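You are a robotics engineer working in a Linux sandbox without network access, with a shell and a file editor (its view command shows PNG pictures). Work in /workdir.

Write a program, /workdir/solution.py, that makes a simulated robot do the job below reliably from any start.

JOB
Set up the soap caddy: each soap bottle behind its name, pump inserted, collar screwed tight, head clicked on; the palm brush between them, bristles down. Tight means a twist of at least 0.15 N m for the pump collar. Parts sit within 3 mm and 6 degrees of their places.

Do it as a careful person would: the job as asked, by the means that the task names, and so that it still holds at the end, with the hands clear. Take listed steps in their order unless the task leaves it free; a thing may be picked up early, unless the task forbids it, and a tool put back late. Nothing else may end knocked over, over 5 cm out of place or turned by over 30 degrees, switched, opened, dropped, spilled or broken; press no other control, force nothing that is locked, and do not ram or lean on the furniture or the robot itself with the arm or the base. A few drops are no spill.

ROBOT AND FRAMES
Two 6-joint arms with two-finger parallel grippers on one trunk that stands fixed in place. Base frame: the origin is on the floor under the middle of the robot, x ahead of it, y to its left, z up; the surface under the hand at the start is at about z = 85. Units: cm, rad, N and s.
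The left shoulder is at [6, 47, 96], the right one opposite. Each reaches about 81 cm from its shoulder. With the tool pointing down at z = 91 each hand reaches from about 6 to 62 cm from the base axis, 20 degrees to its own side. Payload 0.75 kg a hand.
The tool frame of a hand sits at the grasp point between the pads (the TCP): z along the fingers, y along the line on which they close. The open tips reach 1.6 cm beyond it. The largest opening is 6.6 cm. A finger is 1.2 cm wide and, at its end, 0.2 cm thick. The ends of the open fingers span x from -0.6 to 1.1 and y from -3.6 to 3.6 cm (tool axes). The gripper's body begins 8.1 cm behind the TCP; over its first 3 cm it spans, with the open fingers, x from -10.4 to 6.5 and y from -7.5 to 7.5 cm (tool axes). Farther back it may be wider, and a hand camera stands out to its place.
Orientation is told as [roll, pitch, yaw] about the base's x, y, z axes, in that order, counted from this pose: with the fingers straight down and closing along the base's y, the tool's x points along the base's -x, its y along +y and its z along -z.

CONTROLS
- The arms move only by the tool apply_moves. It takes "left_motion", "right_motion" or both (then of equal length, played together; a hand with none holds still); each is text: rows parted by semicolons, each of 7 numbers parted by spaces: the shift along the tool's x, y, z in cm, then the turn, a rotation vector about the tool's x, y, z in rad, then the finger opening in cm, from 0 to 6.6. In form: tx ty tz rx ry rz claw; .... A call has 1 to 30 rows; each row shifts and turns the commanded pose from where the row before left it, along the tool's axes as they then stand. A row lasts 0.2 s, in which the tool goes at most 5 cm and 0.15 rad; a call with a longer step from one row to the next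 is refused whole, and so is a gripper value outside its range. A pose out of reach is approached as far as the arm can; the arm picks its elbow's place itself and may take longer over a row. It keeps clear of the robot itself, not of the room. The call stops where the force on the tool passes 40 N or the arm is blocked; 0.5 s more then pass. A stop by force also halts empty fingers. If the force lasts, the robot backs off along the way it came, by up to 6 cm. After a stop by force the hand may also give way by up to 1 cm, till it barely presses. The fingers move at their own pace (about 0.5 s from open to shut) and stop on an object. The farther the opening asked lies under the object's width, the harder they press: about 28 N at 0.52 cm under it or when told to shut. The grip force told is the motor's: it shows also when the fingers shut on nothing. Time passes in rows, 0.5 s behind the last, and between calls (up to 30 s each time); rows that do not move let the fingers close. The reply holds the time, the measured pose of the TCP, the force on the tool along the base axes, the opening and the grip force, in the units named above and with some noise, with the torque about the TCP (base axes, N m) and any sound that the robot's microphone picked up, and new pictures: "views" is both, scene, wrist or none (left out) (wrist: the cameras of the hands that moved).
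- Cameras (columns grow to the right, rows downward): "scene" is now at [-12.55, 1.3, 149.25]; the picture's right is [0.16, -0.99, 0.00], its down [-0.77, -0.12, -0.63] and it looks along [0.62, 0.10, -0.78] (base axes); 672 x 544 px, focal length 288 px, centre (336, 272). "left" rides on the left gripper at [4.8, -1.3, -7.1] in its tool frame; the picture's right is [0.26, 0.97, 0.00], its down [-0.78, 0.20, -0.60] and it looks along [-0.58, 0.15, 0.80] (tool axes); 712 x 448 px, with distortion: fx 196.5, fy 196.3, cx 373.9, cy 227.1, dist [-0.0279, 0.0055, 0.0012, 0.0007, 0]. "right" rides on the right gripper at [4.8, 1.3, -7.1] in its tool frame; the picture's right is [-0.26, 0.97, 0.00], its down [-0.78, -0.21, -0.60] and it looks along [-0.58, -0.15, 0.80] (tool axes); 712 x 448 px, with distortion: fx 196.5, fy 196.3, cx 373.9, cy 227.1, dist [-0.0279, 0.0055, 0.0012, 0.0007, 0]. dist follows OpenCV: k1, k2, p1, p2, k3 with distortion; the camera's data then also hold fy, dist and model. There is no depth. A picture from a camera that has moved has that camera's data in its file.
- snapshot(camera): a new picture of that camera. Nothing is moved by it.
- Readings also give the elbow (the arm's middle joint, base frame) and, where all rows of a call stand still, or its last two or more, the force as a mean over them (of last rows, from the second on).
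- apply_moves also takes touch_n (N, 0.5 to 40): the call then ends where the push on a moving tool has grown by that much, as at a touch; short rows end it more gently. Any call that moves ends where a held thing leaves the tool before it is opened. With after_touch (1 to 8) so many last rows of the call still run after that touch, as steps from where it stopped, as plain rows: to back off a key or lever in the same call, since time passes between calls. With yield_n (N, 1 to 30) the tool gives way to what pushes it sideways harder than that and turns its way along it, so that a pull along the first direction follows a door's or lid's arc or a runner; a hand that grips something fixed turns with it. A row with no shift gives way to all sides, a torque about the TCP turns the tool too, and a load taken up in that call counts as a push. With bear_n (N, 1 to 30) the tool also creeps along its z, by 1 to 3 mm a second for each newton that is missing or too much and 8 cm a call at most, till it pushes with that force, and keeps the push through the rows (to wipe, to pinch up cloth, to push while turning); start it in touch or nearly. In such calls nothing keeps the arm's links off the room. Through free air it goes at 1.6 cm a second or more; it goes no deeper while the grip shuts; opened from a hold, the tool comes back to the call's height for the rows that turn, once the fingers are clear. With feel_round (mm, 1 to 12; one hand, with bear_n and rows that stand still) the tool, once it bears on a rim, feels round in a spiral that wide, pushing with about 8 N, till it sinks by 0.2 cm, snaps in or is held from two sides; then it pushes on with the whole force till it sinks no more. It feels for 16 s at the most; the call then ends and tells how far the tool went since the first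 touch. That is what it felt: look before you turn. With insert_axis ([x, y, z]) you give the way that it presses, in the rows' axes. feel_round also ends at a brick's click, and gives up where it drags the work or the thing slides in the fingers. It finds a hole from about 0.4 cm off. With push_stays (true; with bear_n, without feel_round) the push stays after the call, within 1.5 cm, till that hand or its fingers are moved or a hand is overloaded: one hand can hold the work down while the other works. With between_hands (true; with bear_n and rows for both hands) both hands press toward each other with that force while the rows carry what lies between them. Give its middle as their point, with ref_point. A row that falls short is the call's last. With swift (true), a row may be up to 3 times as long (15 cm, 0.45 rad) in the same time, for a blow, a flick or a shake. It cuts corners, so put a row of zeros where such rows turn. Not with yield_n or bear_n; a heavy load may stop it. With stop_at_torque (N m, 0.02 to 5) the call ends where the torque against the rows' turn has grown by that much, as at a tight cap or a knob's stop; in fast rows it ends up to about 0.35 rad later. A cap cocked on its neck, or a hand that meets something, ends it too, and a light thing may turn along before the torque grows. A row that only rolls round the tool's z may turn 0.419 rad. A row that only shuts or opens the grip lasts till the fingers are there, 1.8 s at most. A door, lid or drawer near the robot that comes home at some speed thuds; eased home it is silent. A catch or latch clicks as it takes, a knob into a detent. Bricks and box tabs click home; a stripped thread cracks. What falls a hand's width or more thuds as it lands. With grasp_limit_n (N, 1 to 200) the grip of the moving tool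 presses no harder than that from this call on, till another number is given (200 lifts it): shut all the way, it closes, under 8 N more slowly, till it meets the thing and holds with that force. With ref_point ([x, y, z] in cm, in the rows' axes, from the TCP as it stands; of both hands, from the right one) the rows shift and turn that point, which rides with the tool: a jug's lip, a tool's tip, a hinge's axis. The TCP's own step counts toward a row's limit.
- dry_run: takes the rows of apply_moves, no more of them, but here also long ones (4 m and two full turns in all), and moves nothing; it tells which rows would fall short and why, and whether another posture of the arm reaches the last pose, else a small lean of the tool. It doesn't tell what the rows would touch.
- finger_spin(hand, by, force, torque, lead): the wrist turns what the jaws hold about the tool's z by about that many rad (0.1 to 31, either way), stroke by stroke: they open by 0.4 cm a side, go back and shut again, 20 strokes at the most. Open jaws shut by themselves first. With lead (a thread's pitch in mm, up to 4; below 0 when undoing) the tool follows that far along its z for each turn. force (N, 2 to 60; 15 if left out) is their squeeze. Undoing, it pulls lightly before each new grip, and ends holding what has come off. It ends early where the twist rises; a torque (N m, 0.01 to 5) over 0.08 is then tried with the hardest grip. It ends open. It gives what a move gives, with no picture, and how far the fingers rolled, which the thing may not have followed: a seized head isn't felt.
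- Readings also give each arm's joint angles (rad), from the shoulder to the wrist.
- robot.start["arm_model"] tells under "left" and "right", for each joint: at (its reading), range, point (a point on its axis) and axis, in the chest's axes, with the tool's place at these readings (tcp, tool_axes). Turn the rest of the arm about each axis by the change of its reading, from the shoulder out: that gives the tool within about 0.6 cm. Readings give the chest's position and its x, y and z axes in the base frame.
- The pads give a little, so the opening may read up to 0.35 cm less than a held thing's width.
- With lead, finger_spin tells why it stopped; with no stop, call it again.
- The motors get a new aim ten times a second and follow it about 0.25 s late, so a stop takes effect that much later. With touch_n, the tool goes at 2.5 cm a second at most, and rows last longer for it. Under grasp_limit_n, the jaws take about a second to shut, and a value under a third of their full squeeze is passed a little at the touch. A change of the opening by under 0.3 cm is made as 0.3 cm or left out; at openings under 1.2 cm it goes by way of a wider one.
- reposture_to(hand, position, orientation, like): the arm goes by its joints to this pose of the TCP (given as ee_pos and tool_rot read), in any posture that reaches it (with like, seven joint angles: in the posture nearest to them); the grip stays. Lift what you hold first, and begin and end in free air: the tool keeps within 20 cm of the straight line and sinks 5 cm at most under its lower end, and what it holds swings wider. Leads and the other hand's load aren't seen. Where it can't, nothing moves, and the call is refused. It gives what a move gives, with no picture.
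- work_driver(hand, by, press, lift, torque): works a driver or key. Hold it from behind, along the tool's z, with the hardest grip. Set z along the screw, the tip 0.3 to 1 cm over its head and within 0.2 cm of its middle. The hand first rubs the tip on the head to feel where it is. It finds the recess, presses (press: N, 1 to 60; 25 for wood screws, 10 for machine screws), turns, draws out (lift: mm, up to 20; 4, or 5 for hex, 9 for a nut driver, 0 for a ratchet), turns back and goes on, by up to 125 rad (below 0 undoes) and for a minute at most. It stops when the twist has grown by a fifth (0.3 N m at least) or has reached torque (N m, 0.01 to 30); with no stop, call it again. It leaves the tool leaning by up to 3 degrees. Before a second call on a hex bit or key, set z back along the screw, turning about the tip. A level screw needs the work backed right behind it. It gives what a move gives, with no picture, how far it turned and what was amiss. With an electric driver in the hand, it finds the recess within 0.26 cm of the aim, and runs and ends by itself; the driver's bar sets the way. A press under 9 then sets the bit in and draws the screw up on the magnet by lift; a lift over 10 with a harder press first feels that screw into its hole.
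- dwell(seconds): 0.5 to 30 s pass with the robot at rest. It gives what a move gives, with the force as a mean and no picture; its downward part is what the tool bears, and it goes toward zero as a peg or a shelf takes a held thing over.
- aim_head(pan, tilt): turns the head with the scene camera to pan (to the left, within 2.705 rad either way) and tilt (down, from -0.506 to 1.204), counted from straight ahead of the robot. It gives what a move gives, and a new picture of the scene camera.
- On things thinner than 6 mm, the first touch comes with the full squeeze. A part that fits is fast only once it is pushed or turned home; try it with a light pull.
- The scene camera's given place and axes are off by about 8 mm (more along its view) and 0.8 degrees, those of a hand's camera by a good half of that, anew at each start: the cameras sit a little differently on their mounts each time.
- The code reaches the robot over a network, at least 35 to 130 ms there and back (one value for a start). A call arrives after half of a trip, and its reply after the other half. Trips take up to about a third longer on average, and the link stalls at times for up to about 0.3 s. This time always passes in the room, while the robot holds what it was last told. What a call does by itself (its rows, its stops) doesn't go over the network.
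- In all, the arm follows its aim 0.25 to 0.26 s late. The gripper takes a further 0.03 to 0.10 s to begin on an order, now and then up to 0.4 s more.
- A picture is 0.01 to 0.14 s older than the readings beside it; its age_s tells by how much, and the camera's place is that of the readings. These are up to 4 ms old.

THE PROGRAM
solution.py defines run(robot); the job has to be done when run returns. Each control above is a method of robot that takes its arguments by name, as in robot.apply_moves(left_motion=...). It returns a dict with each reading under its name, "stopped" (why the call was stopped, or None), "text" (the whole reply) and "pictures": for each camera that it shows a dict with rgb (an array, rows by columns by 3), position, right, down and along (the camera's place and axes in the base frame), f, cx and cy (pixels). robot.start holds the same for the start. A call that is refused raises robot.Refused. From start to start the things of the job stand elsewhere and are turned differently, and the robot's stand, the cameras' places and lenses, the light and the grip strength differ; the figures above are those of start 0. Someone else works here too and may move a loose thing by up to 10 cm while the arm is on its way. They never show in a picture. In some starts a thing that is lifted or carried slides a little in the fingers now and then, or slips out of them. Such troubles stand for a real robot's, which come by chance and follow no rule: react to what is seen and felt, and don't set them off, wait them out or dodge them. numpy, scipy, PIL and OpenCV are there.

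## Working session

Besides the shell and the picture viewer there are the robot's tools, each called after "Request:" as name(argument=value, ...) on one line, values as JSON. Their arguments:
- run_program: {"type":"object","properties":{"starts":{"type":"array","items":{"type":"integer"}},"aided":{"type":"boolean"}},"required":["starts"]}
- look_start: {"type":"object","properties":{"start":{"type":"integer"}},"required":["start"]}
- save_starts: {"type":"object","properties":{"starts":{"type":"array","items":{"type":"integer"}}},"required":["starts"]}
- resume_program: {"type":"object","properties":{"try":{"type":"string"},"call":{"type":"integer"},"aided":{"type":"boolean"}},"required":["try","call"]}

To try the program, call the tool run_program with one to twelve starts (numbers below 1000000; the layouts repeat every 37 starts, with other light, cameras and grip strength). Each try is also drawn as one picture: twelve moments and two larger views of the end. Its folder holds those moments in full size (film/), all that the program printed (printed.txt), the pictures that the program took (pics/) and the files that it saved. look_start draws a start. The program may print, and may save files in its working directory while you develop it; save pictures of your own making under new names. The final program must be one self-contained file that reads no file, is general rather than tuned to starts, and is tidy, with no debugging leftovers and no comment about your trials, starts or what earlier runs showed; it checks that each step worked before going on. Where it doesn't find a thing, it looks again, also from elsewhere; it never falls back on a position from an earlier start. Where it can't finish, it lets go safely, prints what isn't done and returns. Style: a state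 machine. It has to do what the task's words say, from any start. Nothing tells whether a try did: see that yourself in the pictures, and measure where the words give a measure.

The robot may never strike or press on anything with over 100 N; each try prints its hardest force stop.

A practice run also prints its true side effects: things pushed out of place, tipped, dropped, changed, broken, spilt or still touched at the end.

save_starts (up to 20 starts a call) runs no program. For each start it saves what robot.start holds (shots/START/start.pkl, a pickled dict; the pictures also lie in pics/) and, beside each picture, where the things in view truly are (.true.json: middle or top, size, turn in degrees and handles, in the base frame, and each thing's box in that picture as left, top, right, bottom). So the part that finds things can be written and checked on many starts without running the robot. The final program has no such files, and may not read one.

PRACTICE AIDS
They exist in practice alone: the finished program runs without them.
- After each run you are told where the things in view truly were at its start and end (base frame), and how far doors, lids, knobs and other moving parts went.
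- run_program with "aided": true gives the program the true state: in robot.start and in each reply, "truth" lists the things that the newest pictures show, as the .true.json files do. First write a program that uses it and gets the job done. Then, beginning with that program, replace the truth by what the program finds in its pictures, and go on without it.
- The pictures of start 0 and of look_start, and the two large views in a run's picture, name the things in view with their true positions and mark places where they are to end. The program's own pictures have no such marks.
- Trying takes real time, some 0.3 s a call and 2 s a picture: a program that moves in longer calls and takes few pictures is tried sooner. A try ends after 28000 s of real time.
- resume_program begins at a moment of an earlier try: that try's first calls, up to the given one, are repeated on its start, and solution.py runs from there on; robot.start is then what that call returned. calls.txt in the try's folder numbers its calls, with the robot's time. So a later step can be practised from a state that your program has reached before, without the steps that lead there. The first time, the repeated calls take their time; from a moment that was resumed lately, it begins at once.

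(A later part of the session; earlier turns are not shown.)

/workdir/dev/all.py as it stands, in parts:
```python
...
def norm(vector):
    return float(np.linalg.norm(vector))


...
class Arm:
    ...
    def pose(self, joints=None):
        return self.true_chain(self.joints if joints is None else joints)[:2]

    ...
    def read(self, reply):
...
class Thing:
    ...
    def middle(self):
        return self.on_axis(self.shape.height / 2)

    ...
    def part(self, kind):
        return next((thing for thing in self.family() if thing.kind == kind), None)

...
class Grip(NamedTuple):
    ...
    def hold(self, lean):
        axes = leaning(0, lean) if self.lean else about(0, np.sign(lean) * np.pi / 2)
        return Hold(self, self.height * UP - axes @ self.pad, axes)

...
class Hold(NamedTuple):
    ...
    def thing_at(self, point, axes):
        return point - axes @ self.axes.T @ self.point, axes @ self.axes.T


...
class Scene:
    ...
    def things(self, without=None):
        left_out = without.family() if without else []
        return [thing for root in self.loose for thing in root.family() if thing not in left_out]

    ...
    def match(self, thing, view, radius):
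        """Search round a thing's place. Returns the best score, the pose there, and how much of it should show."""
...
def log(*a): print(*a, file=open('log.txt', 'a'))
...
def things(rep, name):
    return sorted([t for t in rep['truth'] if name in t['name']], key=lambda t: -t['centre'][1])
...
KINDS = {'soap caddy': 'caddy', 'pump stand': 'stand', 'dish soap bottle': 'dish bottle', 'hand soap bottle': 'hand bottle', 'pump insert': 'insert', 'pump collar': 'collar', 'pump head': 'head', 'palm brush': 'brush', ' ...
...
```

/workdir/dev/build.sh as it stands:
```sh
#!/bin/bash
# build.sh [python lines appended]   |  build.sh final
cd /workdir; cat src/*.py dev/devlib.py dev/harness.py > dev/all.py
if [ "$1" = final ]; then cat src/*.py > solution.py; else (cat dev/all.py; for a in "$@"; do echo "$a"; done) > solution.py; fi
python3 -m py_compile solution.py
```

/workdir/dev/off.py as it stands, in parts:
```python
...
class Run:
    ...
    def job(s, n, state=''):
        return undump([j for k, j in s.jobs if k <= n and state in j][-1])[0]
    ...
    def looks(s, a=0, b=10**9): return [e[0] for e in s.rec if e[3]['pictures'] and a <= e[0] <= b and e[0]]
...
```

Request:
run_program(starts=[0,1,2,4,5,6,7,8,9,10], aided=true)

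```text
start 0: the program ran to its end; ended at 1203 s after 712 calls; force stops 0; side effects: sc head0 is still touched; picture: runs/030_start0/film.png
truly, at the start (base frame, cm): soap caddy middle [52.2, -3.5, 86.5], turned -84.0 degrees; dish soap bottle middle [38.5, 20.4, 90.8], turned -57.0 degrees; pump insert middle [50.1, -21.5, 91.9], turned -82.0 degrees; hand soap bottle middle [50.5, 20.9, 90.8], turned 12.0 degrees; pump insert middle [50.9, -27.1, 91.9], turned -82.0 degrees; palm brush middle [64.3, -27.0, 88.7], turned 76.0 degrees; pump collar middle [51.4, 12.3, 85.9], turned -120.0 degrees; pump head middle [37.3, 3.9, 86.1], turned -91.0 degrees; pump collar middle [39.4, -1.5, 85.9], turned -80.0 degrees; pump head middle [37.2, -17.8, 86.1], turned -24.0 degrees; pump stand middle [50.5, -24.3, 89.7], turned -82.0 degrees; scrubbing brush middle [65.7, 18.1, 89.2], turned -20.0 degrees; dish cloth middle [71.2, -8.2, 85.3], its own corners [[57.5, 4.0, 85.5], [58.8, -20.9, 85.3], [83.8, -20.0, 85.5], [82.7, 5.0, 85.4]], 100% lying open
truly, at the end (base frame, cm): soap caddy middle [51.8, -3.7, 86.5], turned -87.0 degrees; dish soap bottle middle [51.3, 3.7, 91.6], turned -69.0 degrees; pump insert middle [60.9, 8.3, 86.0], turned 114.0 degrees; hand soap bottle middle [52.1, -11.1, 91.6], turned 15.0 degrees; pump insert middle [52.1, -11.1, 94.9], turned -66.0 degrees; palm brush middle [64.3, -27.0, 88.7], turned 76.0 degrees; pump collar middle [52.1, -11.1, 97.1], turned -150.0 degrees; pump head middle [49.8, -0.5, 104.3], turned -132.0 degrees; pump collar middle [51.3, 3.7, 97.1], turned -54.0 degrees; pump head middle [37.2, -17.8, 86.1], turned -24.0 degrees; pump stand middle [50.4, -24.3, 89.7], turned -83.0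 degrees; dish cloth middle [71.2, -8.2, 85.3], its own corners [[57.5, 4.0, 85.5], [58.9, -20.9, 85.3], [83.8, -20.0, 85.5], [82.7, 5.0, 85.4]], 100% lying open; scrubbing brush middle [65.7, 18.1, 89.2], turned -20.0 degrees; sink stopper middle [64.0, 30.0, 86.9], turned -90.0 degrees; rice cooker heat dial middle [78.3, -26.0, 90.2], turned to 210.0 degrees (shut 210.0, open 0.0)
truly, parts that move: rice cooker heat dial turns from 210 (shut) to 0 (open) degrees: 210 at the start, 210 to 210 on the way, 210 at the end; right store cupboard door turns from 0 (shut) to 108 (open) degrees: 0 at the start, 0 to 0 on the way, 0 at the end; left store cupboard door turns from 0 (shut) to 108 (open) degrees: 0 at the start, 0 to 0 on the way, 0 at the end
Setback in CARRY: the held thing left the tool (test)
Setback in PICK: the fingers did not close on the insert
Setback in CARRY: the seat of the collar is not where it was seen
Setback in CARRY: the seat of the collar is not where it was seen
Setback in CARRY: the seat of the collar is not where it was seen
Setback in CARRY: the seat of the collar is not where it was seen
Setback in CARRY: the seat of the collar is not where it was seen
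Setback in CARRY: the seat of the collar is not where it was seen
Setback in CARRY: the seat of the collar is not where it was seen
Setback in CARRY: the seat of the collar is not where it was seen
Setback in CARRY: the seat of the collar is not where it was seen
Setback in CARRY: the seat of the collar is not where it was seen
Setback in CARRY: the seat of the collar is not where it was seen
Setback in CARRY: the seat of the collar is not where it was seen
Setback in CARRY: the seat of the head is not where it was seen
Setback in CARRY: the seat of the head is not where it was seen
Setback in CARRY: the seat of the head is not where it was seen
Setback in CARRY: the seat of the head is not where it was seen
Setback in CARRY: the seat of the head is not where it was seen
Setback in CARRY: the seat of the head is not where it was seen
Setback in CARRY: the seat of the head is not where it was seen
Setback in CARRY: the seat of the head is not where it was seen

start 1: the program ran to its end; ended at 2382 s after 1002 calls; force stops 0; side effects: none; picture: runs/030_start1/film.png
truly, at the start (base frame, cm): soap caddy middle [43.2, 7.5, 86.5], turned -87.0 degrees; dish soap bottle middle [32.6, 29.3, 90.8], turned -65.0 degrees; pump insert middle [43.7, -14.6, 91.9], turned -74.0 degrees; hand soap bottle middle [42.7, 28.0, 90.8], turned 165.0 degrees; pump insert middle [45.2, -20.0, 91.9], turned -74.0 degrees; palm brush middle [31.7, -11.2, 88.7], turned -87.0 degrees; pump collar middle [34.9, 12.5, 85.9], turned 97.0 degrees; pump head middle [31.8, 7.5, 86.1], turned -93.0 degrees; pump collar middle [32.7, 17.9, 85.9], turned -94.0 degrees; pump head middle [31.8, 1.6, 86.1], turned -60.0 degrees; pump stand middle [44.4, -17.3, 89.7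], turned -74.0 degrees; scrubbing brush middle [60.7, 28.1, 89.2], turned -20.0 degrees
truly, at the end (base frame, cm): soap caddy middle [43.3, 7.5, 86.5], turned -87.0 degrees; dish soap bottle middle [42.9, 15.0, 91.6], turned -140.0 degrees; hand soap bottle middle [43.7, 0.1, 91.6], turned 128.0 degrees; pump insert middle [43.8, 0.1, 94.9], turned -60.0 degrees; palm brush middle [43.3, 7.4, 89.5], turned -38.0 degrees; pump collar middle [42.9, 15.0, 97.1], turned -6.0 degrees; pump head middle [41.9, 15.6, 100.9], turned -121.0 degrees; pump head middle [31.8, 1.6, 86.1], turned -60.0 degrees; pump stand middle [44.4, -17.3, 89.7], turned -74.0 degrees; sink stopper middle [59.0, 40.0, 86.9], turned -90.0 degrees; scrubbing brush middle [60.7, 28.1, 89.2], turned -20.0 degrees
truly, parts that move: rice cooker heat dial turns from 210 (shut) to 0 (open) degrees: 210 at the start, 210 to 210 on the way, 210 at the end; green box clasp turns from 0 (shut) to 150 (open) degrees: 14 at the start, 14 to 14 on the way, 14 at the end; left store cupboard door turns from 0 (shut) to 108 (open) degrees: 0 at the start, 0 to 0 on the way, 0 at the end; steel cooking tweezers arm turns from 0 (shut) to 3 (open) degrees: 0.1 at the start, 0.1 to 0.1 on the way, 0.1 at the end; tap spout turns from -82 (shut) to 6 (open) degrees: 0 at the start, 0 to 0 on the way, 0 at the end; green box clasp turns from 0 (shut) to 150 (open) degrees: 14 at the start, 14 to 14 on the way, 14 at the end; green box clasp turns from 0 (shut) to 150 (open) degrees: 150 at the start, 150 to 150 on the way, 150 at the end
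Setback in CARRY: the held thing left the tool (test)
Setback in CARRY: the held thing left the tool (test)
Setback in SEEK: no collar is in sight
Setback in SEEK: no collar is in sight
Setback in SEEK: no collar is in sight
Setback in SEEK: no collar is in sight
Not done: seat the collar of the hand bottle
Not done: tighten the collar of the hand bottle
Not done: seat the head of the hand bottle
Not done: click the head of the hand bottle

start 2: the program ran to its end; ended at 1224 s after 687 calls; force stops 0; side effects: none; picture: runs/030_start2/film.png
truly, at the start (base frame, cm): soap caddy middle [44.8, -3.3, 86.5], turned -83.0 degrees; dish soap bottle middle [46.9, 31.8, 90.8], turned -47.0 degrees; pump insert middle [34.4, -23.8, 91.9], turned -100.0 degrees; hand soap bottle middle [42.9, 17.6, 90.8], turned -85.0 degrees; pump insert middle [33.5, -29.3, 91.9], turned -100.0 degrees; palm brush middle [50.4, -25.5, 88.7], turned 11.0 degrees; pump collar middle [34.3, 4.7, 85.9], turned 156.0 degrees; pump head middle [30.9, -8.0, 86.1], turned -176.0 degrees; pump collar middle [35.7, 17.6, 85.9], turned 26.0 degrees; pump head middle [31.1, -13.9, 86.1], turned -78.0 degrees; pump stand middle [34.0, -26.5, 89.7], turned -100.0 degrees; scrubbing brush middle [60.7, 18.1, 89.2], turned -20.0 degrees; dish cloth middle [66.2, -8.2, 85.3], its own corners [[52.5, 4.0, 85.5], [53.8, -20.9, 85.3], [78.8, -19.9, 85.5], [77.7, 5.0, 85.4]], 100% lying open; sink stopper middle [59.0, 30.0, 86.9], turned -90.0 degrees
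truly, at the end (base frame, cm): soap caddy middle [44.8, -3.2, 86.5], turned -84.0 degrees; dish soap bottle middle [43.9, 4.2, 91.6], turned -81.0 degrees; pump insert middle [44.0, 4.3, 94.9], turned -4.0 degrees; hand soap bottle middle [45.6, -10.8, 91.6], turned 32.0 degrees; pump insert middle [45.6, -10.9, 94.9], turned -95.0 degrees; palm brush middle [44.9, -3.1, 89.5], turned -89.0 degrees; pump collar middle [45.6, -10.8, 97.1], turned -86.0 degrees; pump head middle [43.4, 5.3, 100.9], turned -150.0 degrees; pump collar middle [43.9, 4.2, 97.1], turned 3.0 degrees; pump head middle [44.8, -11.8, 100.9], turned -40.0 degrees; pump stand middle [33.9, -26.7, 89.7], turned -100.0 degrees; sink stopper middle [59.0, 30.0, 86.9], turned -90.0 degrees
truly, parts that move: rice cooker heat dial turns from 210 (shut) to 0 (open) degrees: 210 at the start, 210 to 210 on the way, 210 at the end; left store cupboard door turns from 0 (shut) to 108 (open) degrees: 0 at the start, 0 to 0 on the way, 0 at the end; right store cupboard door turns from 0 (shut) to 108 (open) degrees: 0 at the start, 0 to 0 on the way, 0 at the end
Setback in CARRY: the held thing left the tool (test)
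Setback in CARRY: the held thing left the tool (test)

start 4: the program ran to its end; ended at 1926 s after 885 calls; force stops 0; side effects: sc brush on the floor; picture: runs/030_start4/film.png
truly, at the start (base frame, cm): soap caddy middle [46.3, -4.2, 86.5], turned -98.0 degrees; dish soap bottle middle [34.8, 18.0, 90.8], turned 76.0 degrees; pump insert middle [45.6, -24.3, 91.9], turned -102.0 degrees; hand soap bottle middle [46.3, 12.8, 90.8], turned 97.0 degrees; pump insert middle [44.4, -29.8, 91.9], turned -102.0 degrees; palm brush middle [35.2, -37.7, 88.7], turned -173.0 degrees; pump collar middle [31.3, -0.8, 85.9], turned -72.0 degrees; pump head middle [36.4, -6.8, 86.1], turned -89.0 degrees; pump collar middle [34.5, 11.1, 85.9], turned -100.0 degrees; pump head middle [33.9, -14.2, 86.1], turned 110.0 degrees; pump stand middle [45.0, -27.1, 89.7], turned -102.0 degrees; scrubbing brush middle [60.7, 18.1, 89.2], turned -20.0 degrees
truly, at the end (base frame, cm): soap caddy middle [46.2, -4.1, 86.5], turned -99.0 degrees; dish soap bottle middle [47.3, 3.3, 91.6], turned 78.0 degrees; pump insert middle [47.3, 3.3, 94.9], turned -9.0 degrees; hand soap bottle middle [45.0, -11.4, 91.6], turned 169.0 degrees; pump insert middle [45.0, -11.4, 94.9], turned -89.0 degrees; pump collar middle [47.3, 3.3, 97.1], turned -83.0 degrees; pump head middle [46.4, 4.0, 100.9], turned -130.0 degrees; pump collar middle [45.0, -11.4, 97.1], turned -134.0 degrees; pump head middle [44.1, -10.7, 100.9], turned -129.0 degrees; pump stand middle [45.1, -27.2, 89.7], turned -102.0 degrees; sink stopper middle [59.0, 30.0, 86.9], turned -90.0 degrees
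truly, parts that move: rice cooker heat dial turns from 210 (shut) to 0 (open) degrees: 210 at the start, 210 to 210 on the way, 210 at the end; left store cupboard door turns from 0 (shut) to 108 (open) degrees: 0 at the start, 0 to 0 on the way, 0 at the end; right store cupboard door turns from 0 (shut) to 108 (open) degrees: 0 at the start, 0 to 0 on the way, 0 at the end; green box clasp turns from 0 (shut) to 150 (open) degrees: 14 at the start, 14 to 14 on the way, 14 at the end
Setback in SEAT: the held thing left the tool (test)
Setback in CARRY: there is no clear route
Setback in CARRY: the held thing left the tool (test)
Setback in SEEK: no brush is in sight
Setback in SEEK: no brush is in sight
Not done: seat the brush

start 5: the program ran to its end; ended at 2551 s after 798 calls; force stops 0; side effects: none; picture: runs/030_start5/film.png
truly, at the start (base frame, cm): soap caddy middle [52.4, 6.4, 86.5], turned 89.0 degrees; dish soap bottle middle [38.5, 34.2, 90.8], turned -89.0 degrees; pump insert middle [52.4, -15.5, 91.9], turned -90.0 degrees; hand soap bottle middle [50.0, 28.1, 90.8], turned 128.0 degrees; pump insert middle [52.4, -21.1, 91.9], turned -90.0 degrees; palm brush middle [38.2, -22.2, 88.7], turned 131.0 degrees; pump collar middle [40.8, 8.0, 85.9], turned -119.0 degrees; pump head middle [42.7, 15.0, 86.1], turned -109.0 degrees; pump collar middle [36.0, 19.4, 85.9], turned -88.0 degrees; pump head middle [41.3, -7.4, 86.1], turned 106.0 degrees; pump stand middle [52.4, -18.3, 89.7], turned -90.0 degrees
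truly, at the end (base frame, cm): soap caddy middle [52.4, 6.2, 86.5], turned 89.0 degrees; dish soap bottle middle [52.3, -1.4, 91.6], turned 1.0 degrees; pump insert middle [52.4, 13.9, 94.9], turned -89.0 degrees; hand soap bottle middle [52.4, 13.8, 91.6], turned 118.0 degrees; pump insert middle [52.3, -21.1, 94.4], turned -81.0 degrees; palm brush middle [52.4, 6.2, 89.5], turned 122.0 degrees; pump collar middle [52.4, 13.8, 97.1], turned -111.0 degrees; pump head middle [51.4, 14.5, 100.9], turned -121.0 degrees; pump collar middle [36.0, 19.4, 85.9], turned -88.0 degrees; pump head middle [41.3, -7.4, 86.1], turned 106.0 degrees; pump stand middle [52.4, -18.3, 89.7], turned -91.0 degrees; sink stopper middle [64.0, 40.0, 86.9], turned -90.0 degrees; scrubbing brush middle [65.7, 28.1, 89.2], turned -20.0 degrees
truly, parts that move: rice cooker heat dial turns from 210 (shut) to 0 (open) degrees: 210 at the start, 210 to 210 on the way, 210 at the end; steel cooking tweezers arm turns from 0 (shut) to 3 (open) degrees: 0.1 at the start, 0.1 to 0.1 on the way, 0.1 at the end; green box clasp turns from 0 (shut) to 150 (open) degrees: 14 at the start, 14 to 14 on the way, 14 at the end
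Setback in CARRY: the held thing left the tool (test)
Setback in SEEK: no insert is in sight
Setback in SEEK: no insert is in sight
Setback in SEEK: no insert is in sight
Not done: seat the insert of the dish bottle
Not done: seat the collar of the dish bottle
Not done: tighten the collar of the dish bottle
Not done: seat the head of the dish bottle
Not done: click the head of the dish bottle

start 6: the program ran to its end; ended at 2000 s after 867 calls; force stops 0; side effects: sc collar1 on the floor; picture: runs/030_start6/film.png
truly, at the start (base frame, cm): soap caddy middle [52.4, 10.6, 86.5], turned -87.0 degrees; dish soap bottle middle [46.6, 36.5, 90.8], turned -48.0 degrees; pump insert middle [54.6, -5.3, 91.9], turned -86.0 degrees; hand soap bottle middle [48.8, 26.6, 90.8], turned 74.0 degrees; pump insert middle [54.9, -10.8, 91.9], turned -86.0 degrees; palm brush middle [44.7, -11.2, 88.7], turned -111.0 degrees; pump collar middle [41.9, 15.5, 85.9], turned -83.0 degrees; pump head middle [38.8, 9.2, 86.1], turned -71.0 degrees; pump collar middle [37.4, 26.7, 85.9], turned 93.0 degrees; pump head middle [38.2, -3.5, 86.1], turned 134.0 degrees; pump stand middle [54.7, -8.1, 89.7], turned -86.0 degrees; scrubbing brush middle [65.7, 33.1, 89.2], turned -20.0 degrees
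truly, at the end (base frame, cm): soap caddy middle [52.4, 10.6, 86.5], turned -87.0 degrees; dish soap bottle middle [52.0, 18.1, 91.6], turned -72.0 degrees; pump insert middle [51.9, 18.2, 94.9], turned -11.0 degrees; hand soap bottle middle [52.8, 3.0, 91.6], turned 44.0 degrees; pump insert middle [52.9, 3.0, 94.9], turned -145.0 degrees; palm brush middle [52.5, 10.5, 89.5], turned -51.0 degrees; pump collar middle [52.0, 18.1, 97.1], turned 73.0 degrees; pump head middle [52.8, 17.4, 100.8], turned 51.0 degrees; pump head middle [38.2, -3.5, 86.1], turned 134.0 degrees; sink stopper middle [64.0, 45.0, 86.9], turned -90.0 degrees; scrubbing brush middle [65.7, 33.1, 89.2], turned -20.0 degrees
truly, parts that move: rice cooker heat dial turns from 210 (shut) to 0 (open) degrees: 210 at the start, 210 to 210 on the way, 210 at the end; left store cupboard door turns from 0 (shut) to 108 (open) degrees: 0 at the start, 0 to 0 on the way, 0 at the end; right store cupboard door turns from 0 (shut) to 108 (open) degrees: 0 at the start, 0 to 0 on the way, 0 at the end
Setback in CARRY: the held thing left the tool (test)
Setback in CARRY: the dish bottle has slid far in the fingers
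Setback in CARRY: the held thing left the tool (test)
Setback in SEEK: no collar is in sight
Setback in SEEK: no collar is in sight
Setback in SEEK: no collar is in sight
Not done: seat the collar of the hand bottle
Not done: tighten the collar of the hand bottle
Not done: seat the head of the hand bottle
Not done: click the head of the hand bottle

start 7: the program ran to its end; ended at 1315 s after 695 calls; force stops 0; side effects: none; picture: runs/030_start7/film.png
truly, at the start (base frame, cm): soap caddy middle [43.3, 4.7, 86.5], turned 90.0 degrees; dish soap bottle middle [36.5, 28.8, 90.8], turned -68.0 degrees; pump insert middle [44.0, -14.7, 91.9], turned -94.0 degrees; hand soap bottle middle [44.8, 25.0, 90.8], turned -66.0 degrees; pump insert middle [43.6, -20.2, 91.9], turned -94.0 degrees; palm brush middle [52.7, -18.6, 88.7], turned -30.0 degrees; pump collar middle [35.8, 11.6, 85.9], turned -59.0 degrees; pump head middle [35.0, 2.8, 86.1], turned -89.0 degrees; pump collar middle [33.9, 19.9, 85.9], turned -80.0 degrees; pump head middle [32.0, -7.0, 86.1], turned -107.0 degrees; pump stand middle [43.8, -17.4, 89.7], turned -94.0 degrees; scrubbing brush middle [60.7, 28.1, 89.2], turned -20.0 degrees
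truly, at the end (base frame, cm): soap caddy middle [43.3, 4.6, 86.5], turned 89.0 degrees; dish soap bottle middle [43.2, -3.0, 91.6], turned -91.0 degrees; pump insert middle [43.4, 12.0, 94.9], turned 11.0 degrees; hand soap bottle middle [43.3, 12.0, 91.6], turned 38.0 degrees; pump insert middle [43.2, -3.0, 94.9], turned -81.0 degrees; palm brush middle [43.2, 4.7, 89.5], turned -118.0 degrees; pump collar middle [43.3, 12.0, 97.1], turned -68.0 degrees; pump head middle [43.0, -1.8, 100.9], turned -168.0 degrees; pump collar middle [43.2, -3.0, 97.1], turned -16.0 degrees; pump head middle [42.5, 12.8, 100.9], turned -131.0 degrees; pump stand middle [43.7, -17.6, 89.7], turned -95.0 degrees; sink stopper middle [59.0, 40.0, 86.9], turned -90.0 degrees; scrubbing brush middle [60.7, 28.1, 89.2], turned -20.0 degrees
truly, parts that move: rice cooker heat dial turns from 210 (shut) to 0 (open) degrees: 210 at the start, 210 to 210 on the way, 210 at the end; left store cupboard door turns from 0 (shut) to 108 (open) degrees: 0 at the start, 0 to 0 on the way, 0 at the end; right store cupboard door turns from 0 (shut) to 108 (open) degrees: 0 at the start, 0 to 0 on the way, 0 at the end; green box clasp turns from 0 (shut) to 150 (open) degrees: 150 at the start, 14 to 150 on the way, 14 at the end; green box clasp turns from 0 (shut) to 150 (open) degrees: 14 at the start, 14 to 14 on the way, 14 at the end; green box clasp turns from 0 (shut) to 150 (open) degrees: 150 at the start, 150 to 150 on the way, 150 at the end
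Setback in CARRY: the held thing left the tool (test)
Setback in PICK: the head is not where it was seen
Setback in CARRY: the held thing left the tool (test)
Setback in CARRY: there is no clear route
Setback in CARRY: there is no clear route
Setback in CARRY: there is no clear route

start 8: the program ran to its end; ended at 1224 s after 704 calls; force stops 0; side effects: none; picture: runs/030_start8/film.png
truly, at the start (base frame, cm): soap caddy middle [46.0, 9.7, 86.5], turned -94.0 degrees; dish soap bottle middle [44.6, 45.2, 90.8], turned -52.0 degrees; pump insert middle [41.5, -10.0, 91.9], turned -80.0 degrees; hand soap bottle middle [45.2, 28.2, 90.8], turned -86.0 degrees; pump insert middle [42.5, -15.6, 91.9], turned -80.0 degrees; palm brush middle [34.3, -10.9, 88.7], turned 90.0 degrees; pump collar middle [32.4, 17.4, 85.9], turned -3.0 degrees; pump head middle [37.3, 9.4, 86.1], turned -90.0 degrees; pump collar middle [37.2, 24.6, 85.9], turned -91.0 degrees; pump head middle [34.7, 0.1, 86.1], turned 23.0 degrees; pump stand middle [42.0, -12.8, 89.7], turned -80.0 degrees; scrubbing brush middle [60.7, 33.1, 89.2], turned -20.0 degrees
truly, at the end (base frame, cm): soap caddy middle [46.0, 9.7, 86.5], turned -95.0 degrees; dish soap bottle middle [46.6, 17.1, 91.6], turned -93.0 degrees; pump insert middle [46.6, 17.1, 94.9], turned -84.0 degrees; hand soap bottle middle [45.3, 2.3, 91.6], turned -88.0 degrees; pump insert middle [45.3, 2.3, 94.9], turned -155.0 degrees; palm brush middle [46.0, 9.6, 89.5], turned 66.0 degrees; pump collar middle [46.6, 17.1, 97.1], turned -9.0 degrees; pump head middle [45.7, 17.9, 100.9], turned -130.0 degrees; pump collar middle [45.3, 2.3, 97.1], turned -94.0 degrees; pump head middle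 [46.0, 1.4, 100.8], turned 39.0 degrees; scrubbing brush middle [60.7, 33.1, 89.2], turned -20.0 degrees; sink stopper middle [59.0, 45.0, 86.9], turned -90.0 degrees; pump stand middle [41.9, -12.7, 89.7], turned -81.0 degrees
truly, parts that move: rice cooker heat dial turns from 210 (shut) to 0 (open) degrees: 210 at the start, 210 to 210 on the way, 210 at the end; left store cupboard door turns from 0 (shut) to 108 (open) degrees: 0 at the start, 0 to 0 on the way, 0 at the end; right store cupboard door turns from 0 (shut) to 108 (open) degrees: 0 at the start, 0 to 0 on the way, 0 at the end
Setback in SEAT: the held thing left the tool (test)
Setback in CARRY: the held thing left the tool (test)

start 9: the program ran to its end; ended at 3739 s after 1223 calls; force stops 0; side effects: none; picture: runs/030_start9/film.png
truly, at the start (base frame, cm): soap caddy middle [49.2, -3.5, 86.5], turned -88.0 degrees; dish soap bottle middle [46.7, 32.7, 90.8], turned -103.0 degrees; pump insert middle [51.7, -19.6, 91.9], turned -72.0 degrees; hand soap bottle middle [43.7, 15.6, 90.8], turned 154.0 degrees; pump insert middle [53.5, -24.9, 91.9], turned -72.0 degrees; palm brush middle [37.8, -30.7, 88.7], turned 130.0 degrees; pump collar middle [40.8, 1.3, 85.9], turned -101.0 degrees; pump head middle [37.4, -4.6, 86.1], turned -66.0 degrees; pump collar middle [36.1, 8.0, 85.9], turned -125.0 degrees; pump head middle [40.0, -16.3, 86.1], turned -161.0 degrees; pump stand middle [52.6, -22.3, 89.7], turned -72.0 degrees; scrubbing brush middle [65.7, 18.1, 89.2], turned -20.0 degrees
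truly, at the end (base frame, cm): soap caddy middle [49.0, -3.5, 86.5], turned -89.0 degrees; dish soap bottle middle [48.9, 4.1, 91.6], turned -125.0 degrees; pump insert middle [47.5, -7.6, 90.9], turned 164.0 degrees; hand soap bottle middle [49.3, -10.9, 91.6], turned -177.0 degrees; pump insert middle [48.8, 4.1, 94.9], turned -22.0 degrees; palm brush middle [37.3, -6.9, 88.7], turned -31.0 degrees; pump collar middle [48.9, 4.1, 97.1], turned -116.0 degrees; pump head middle [47.7, 4.5, 100.9], turned -110.0 degrees; pump collar middle [36.1, 8.0, 85.9], turned -125.0 degrees; pump head middle [40.0, -16.3, 86.1], turned -161.0 degrees; pump stand middle [52.7, -22.4, 89.7], turned -72.0 degrees; dish cloth middle [71.2, -8.2, 85.3], its own corners [[57.5, 4.0, 85.5], [58.8, -20.9, 85.3], [83.8, -19.9, 85.5], [82.7, 5.0, 85.4]], 100% lying open; scrubbing brush middle [65.7, 18.1, 89.2], turned -20.0 degrees
truly, parts that move: rice cooker heat dial turns from 210 (shut) to 0 (open) degrees: 210 at the start, 210 to 210 on the way, 210 at the end; steel cooking tweezers arm turns from 0 (shut) to 3 (open) degrees: 0.1 at the start, 0.1 to 0.1 on the way, 0.1 at the end; green box clasp turns from 0 (shut) to 150 (open) degrees: 14 at the start, 14 to 14 on the way, 14 at the end; tap spout turns from -82 (shut) to 6 (open) degrees: 0 at the start, 0 to 0 on the way, 0 at the end; left store cupboard door turns from 0 (shut) to 108 (open) degrees: 0 at the start, 0 to 0 on the way, 0 at the end
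Setback in CARRY: the held thing left the tool (test)
Setback in SEEK: no insert is in sight
Setback in SEAT: the hand bottle has slid far in the fingers
Setback in SEEK: no insert is in sight
Setback in SEEK: no insert is in sight
Setback in SEEK: no insert is in sight
Setback in SEAT: the brush has slid far in the fingers
Setback in SEAT: the brush has slid far in the fingers

start 10: the program ran to its end; ended at 2806 s after 1143 calls; force stops 0; side effects: none; picture: runs/030_start10/film.png
truly, at the start (base frame, cm): soap caddy middle [48.0, 2.2, 86.5], turned -90.0 degrees; dish soap bottle middle [32.3, 23.8, 90.8], turned 95.0 degrees; pump insert middle [42.7, -19.1, 91.9], turned -89.0 degrees; hand soap bottle middle [46.4, 17.6, 90.8], turned -89.0 degrees; pump insert middle [42.8, -24.7, 91.9], turned -89.0 degrees; palm brush middle [52.2, -30.1, 88.7], turned -177.0 degrees; pump collar middle [34.4, 5.8, 85.9], turned -119.0 degrees; pump head middle [34.9, -4.9, 86.1], turned 83.0 degrees; pump collar middle [38.9, 20.2, 85.9], turned -92.0 degrees; pump head middle [32.1, -12.2, 86.1], turned -122.0 degrees; pump stand middle [42.7, -21.9, 89.7], turned -89.0 degrees; scrubbing brush middle [60.7, 23.1, 89.2], turned -20.0 degrees
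truly, at the end (base frame, cm): soap caddy middle [48.0, 2.2, 86.5], turned -90.0 degrees; dish soap bottle middle [47.9, 9.7, 91.6], turned 90.0 degrees; pump insert middle [47.8, 9.8, 94.9], turned 3.0 degrees; hand soap bottle middle [48.0, -5.4, 91.6], turned -111.0 degrees; pump insert middle [48.2, -5.4, 94.9], turned 82.0 degrees; palm brush middle [48.1, 2.1, 89.5], turned 153.0 degrees; pump collar middle [38.5, 4.6, 85.9], turned -14.0 degrees; pump head middle [48.9, 9.2, 100.8], turned 60.0 degrees; pump collar middle [47.9, 9.7, 97.1], turned -105.0 degrees; pump head middle [32.1, -12.2, 86.1], turned -122.0 degrees; pump stand middle [42.7, -21.8, 89.7], turned -89.0 degrees; sink stopper middle [59.0, 35.0, 86.9], turned -90.0 degrees; scrubbing brush middle [60.7, 23.1, 89.2], turned -20.0 degrees
truly, parts that move: rice cooker heat dial turns from 210 (shut) to 0 (open) degrees: 210 at the start, 210 to 210 on the way, 210 at the end; green box clasp turns from 0 (shut) to 150 (open) degrees: 14 at the start, 14 to 14 on the way, 14 at the end; left store cupboard door turns from 0 (shut) to 108 (open) degrees: 0 at the start, 0 to 0 on the way, 0 at the end; steel cooking tweezers arm turns from 0 (shut) to 3 (open) degrees: 0.1 at the start, 0.1 to 0.1 on the way, 0.1 at the end; right store cupboard door turns from 0 (shut) to 108 (open) degrees: 0 at the start, 0 to 0 on the way, 0 at the end
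Setback in CARRY: the held thing left the tool (test)
Setback in SEEK: no collar is in sight
Setback in CARRY: stopped in row 7 (right hand): the held thing left the tool; the commanded pose is now the measured one
Setback in SEEK: no collar is in sight
Setback in SEEK: no collar is in sight
Setback in SEEK: no collar is in sight
Setback in CARRY: the held thing left the tool (test)
Setback in SEAT: there is no clear route
Setback in SEAT: the brush has slid far in the fingers
Setback in SEAT: stopped in row 5 (left hand): the held thing left the tool; the commanded pose is now the measured one
Not done: seat the collar of the hand bottle
Not done: tighten the collar of the hand bottle
Not done: seat the head of the hand bottle
Not done: click the head of the hand bottle
```

```bash
cd /workdir/dev && bash build.sh && cat > y1.py <<'EOF'
# where dropped things went, and how the search went
from off import *
import re
for d in sorted(glob.glob(f'/workdir/runs/{sys.argv[1]}_start*')):
    if len(sys.argv)>2 and d.split('start')[1] not in sys.argv[2:]: continue
    r=Run(int(sys.argv[1]),d.split('start')[1]); n=0; L=open(d+'/log.txt').read().split('\n')
    for i,l in enumerate(L):
        m=re.match(r'\s*\[(\d+)\]',l)
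        if m: n=int(m[1])
        if 'SETBACK' in l and ('left the tool' in l or 'slid' in l):
            j=r.job(n); kind=j.part.kind; rec=[k for k,f in r.jobs if k>=n and 'RECOVER' in f][0]; j=r.job(rec,'RECOVER')
            sk=[k for k,f in r.jobs if k>=rec and ('SEEK' in f)]; sk=sk[0] if sk else rec
            known=[t for t in r.job(sk).scene.things() if t.kind==kind]
            ts=[t for k in r.looks(sk-3,sk+30) for t in r.by[k][3]['truth'] if KINDS.get(t['name'])==kind and all(norm(np.array(t['centre'])-q.middle())>2.5 for q in known)]
            t=ts[0] if ts else None
            print(d[-7:],rec,kind,'slid' if 'slid' in l else 'drop','natural'*('test' not in l),'from',j.hold.thing_at(*j.way.arm.pose())[0].round(0),'->',t and (t['centre'],t.get('tilt')),'seek at',sk)
EOF
python3 y1.py 030
```

```text
_start0 92 insert drop  from [ 52. -10. 101.] -> ([60.4, -12.6, 86.3], 83) seek at 99
_start1 61 dish bottle drop  from [40.  8. 95.] -> ([40.2, 8.3, 93.8], 0) seek at 66
_start1 314 collar drop  from [ 44.  11. 103.] -> ([102.9, 13.9, 86.7], 90) seek at 319
start10 129 collar drop  from [ 48.   5. 103.] -> ([45.7, 3.8, 88.9], 0) seek at 134
start10 383 insert drop natural from [48. -5. 99.] -> ([48.9, -19.1, 86.0], 84) seek at 388
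start10 891 brush drop  from [ 44. -23. 100.] -> ([52.5, -34.5, 87.2], 92) seek at 896
start10 1002 brush slid natural from [46.  2. 87.] -> ([33.8, 10.9, 87.2], 92) seek at 1023
start10 1049 brush drop natural from [32. 12. 98.] -> ([32.5, 13.0, 87.2], 92) seek at 1054
_start2 138 collar drop  from [ 50.   4. 103.] -> ([53.7, 2.8, 86.4], 1) seek at 143
_start2 306 hand bottle drop  from [42. 17. 91.] -> ([43.7, 18.2, 90.8], 0) seek at 311
_start4 490 head drop  from [ 45. -11. 102.] -> ([67.4, -13.6, 86.4], 91) seek at 495
_start4 694 brush drop  from [ 27. -41.  92.] -> ([-28.5, -3.3, 2.2], 92) seek at 699
_start5 298 insert drop  from [ 52. -19.  99.] -> ([52.3, -21.1, 94.4], 25) seek at 303
_start6 56 dish bottle drop  from [53. 10. 92.] -> ([37.3, 11.7, 90.8], 0) seek at 75
_start6 59 dish bottle slid natural from [53. 10. 92.] -> ([37.3, 11.7, 90.8], 0) seek at 75
_start6 441 collar drop  from [38. 21. 91.] -> ([18.7, 19.7, 1.7], 90) seek at 446
_start7 354 collar drop  from [35. 20. 98.] -> ([35.3, 20.2, 85.9], 0) seek at 359
_start7 594 head drop  from [ 42.   1. 102.] -> ([30.3, 5.8, 86.1], 0) seek at 599
_start8 245 hand bottle drop  from [45.  5. 92.] -> ([55.2, 10.7, 88.0], 90) seek at 250
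_start8 647 brush drop  from [ 39.  15. 105.] -> ([37.4, 15.5, 88.7], 0) seek at 652
_start9 93 insert drop  from [ 50. -15.  99.] -> ([47.5, -9.7, 88.7], 90) seek at 98
_start9 434 hand bottle slid natural from [ 49. -11.  88.] -> ([40.0, 19.0, 87.6], 90) seek at 463
_start9 1058 brush slid natural from [50. -5. 89.] -> ([36.5, -3.5, 87.2], 92) seek at 1075
_start9 1167 brush slid natural from [49. -4. 88.] -> ([45.2, 14.8, 87.2], 92) seek at 1185
```

```bash
cd /workdir && ls && wc -l src/*.py && cat dev/build.sh && ls runs | tail -20
```

```text
__pycache__
dev
old
pics
runs
shots
solution.py
src
src_bak_026
src_bak_027
start0
   173 src/a_geometry.py
   250 src/b_arm.py
   368 src/c_things.py
   104 src/d_calib.py
   347 src/e_plan.py
   211 src/f_scene.py
   695 src/g_job.py
  2148 total
#!/bin/bash
# build.sh [python lines appended]   |  build.sh final
cd /workdir; cat src/*.py dev/devlib.py dev/harness.py > dev/all.py
if [ "$1" = final ]; then cat src/*.py > solution.py; else (cat dev/all.py; for a in "$@"; do echo "$a"; done) > solution.py; fi
python3 -m py_compile solution.py
029_start13
029_start27
029_start28
029_start29
029_start31
029_start32
029_start33
029_start34
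029_start35
029_start36
030_start0
030_start1
030_start10
030_start2
030_start4
030_start5
030_start6
030_start7
030_start8
030_start9
```

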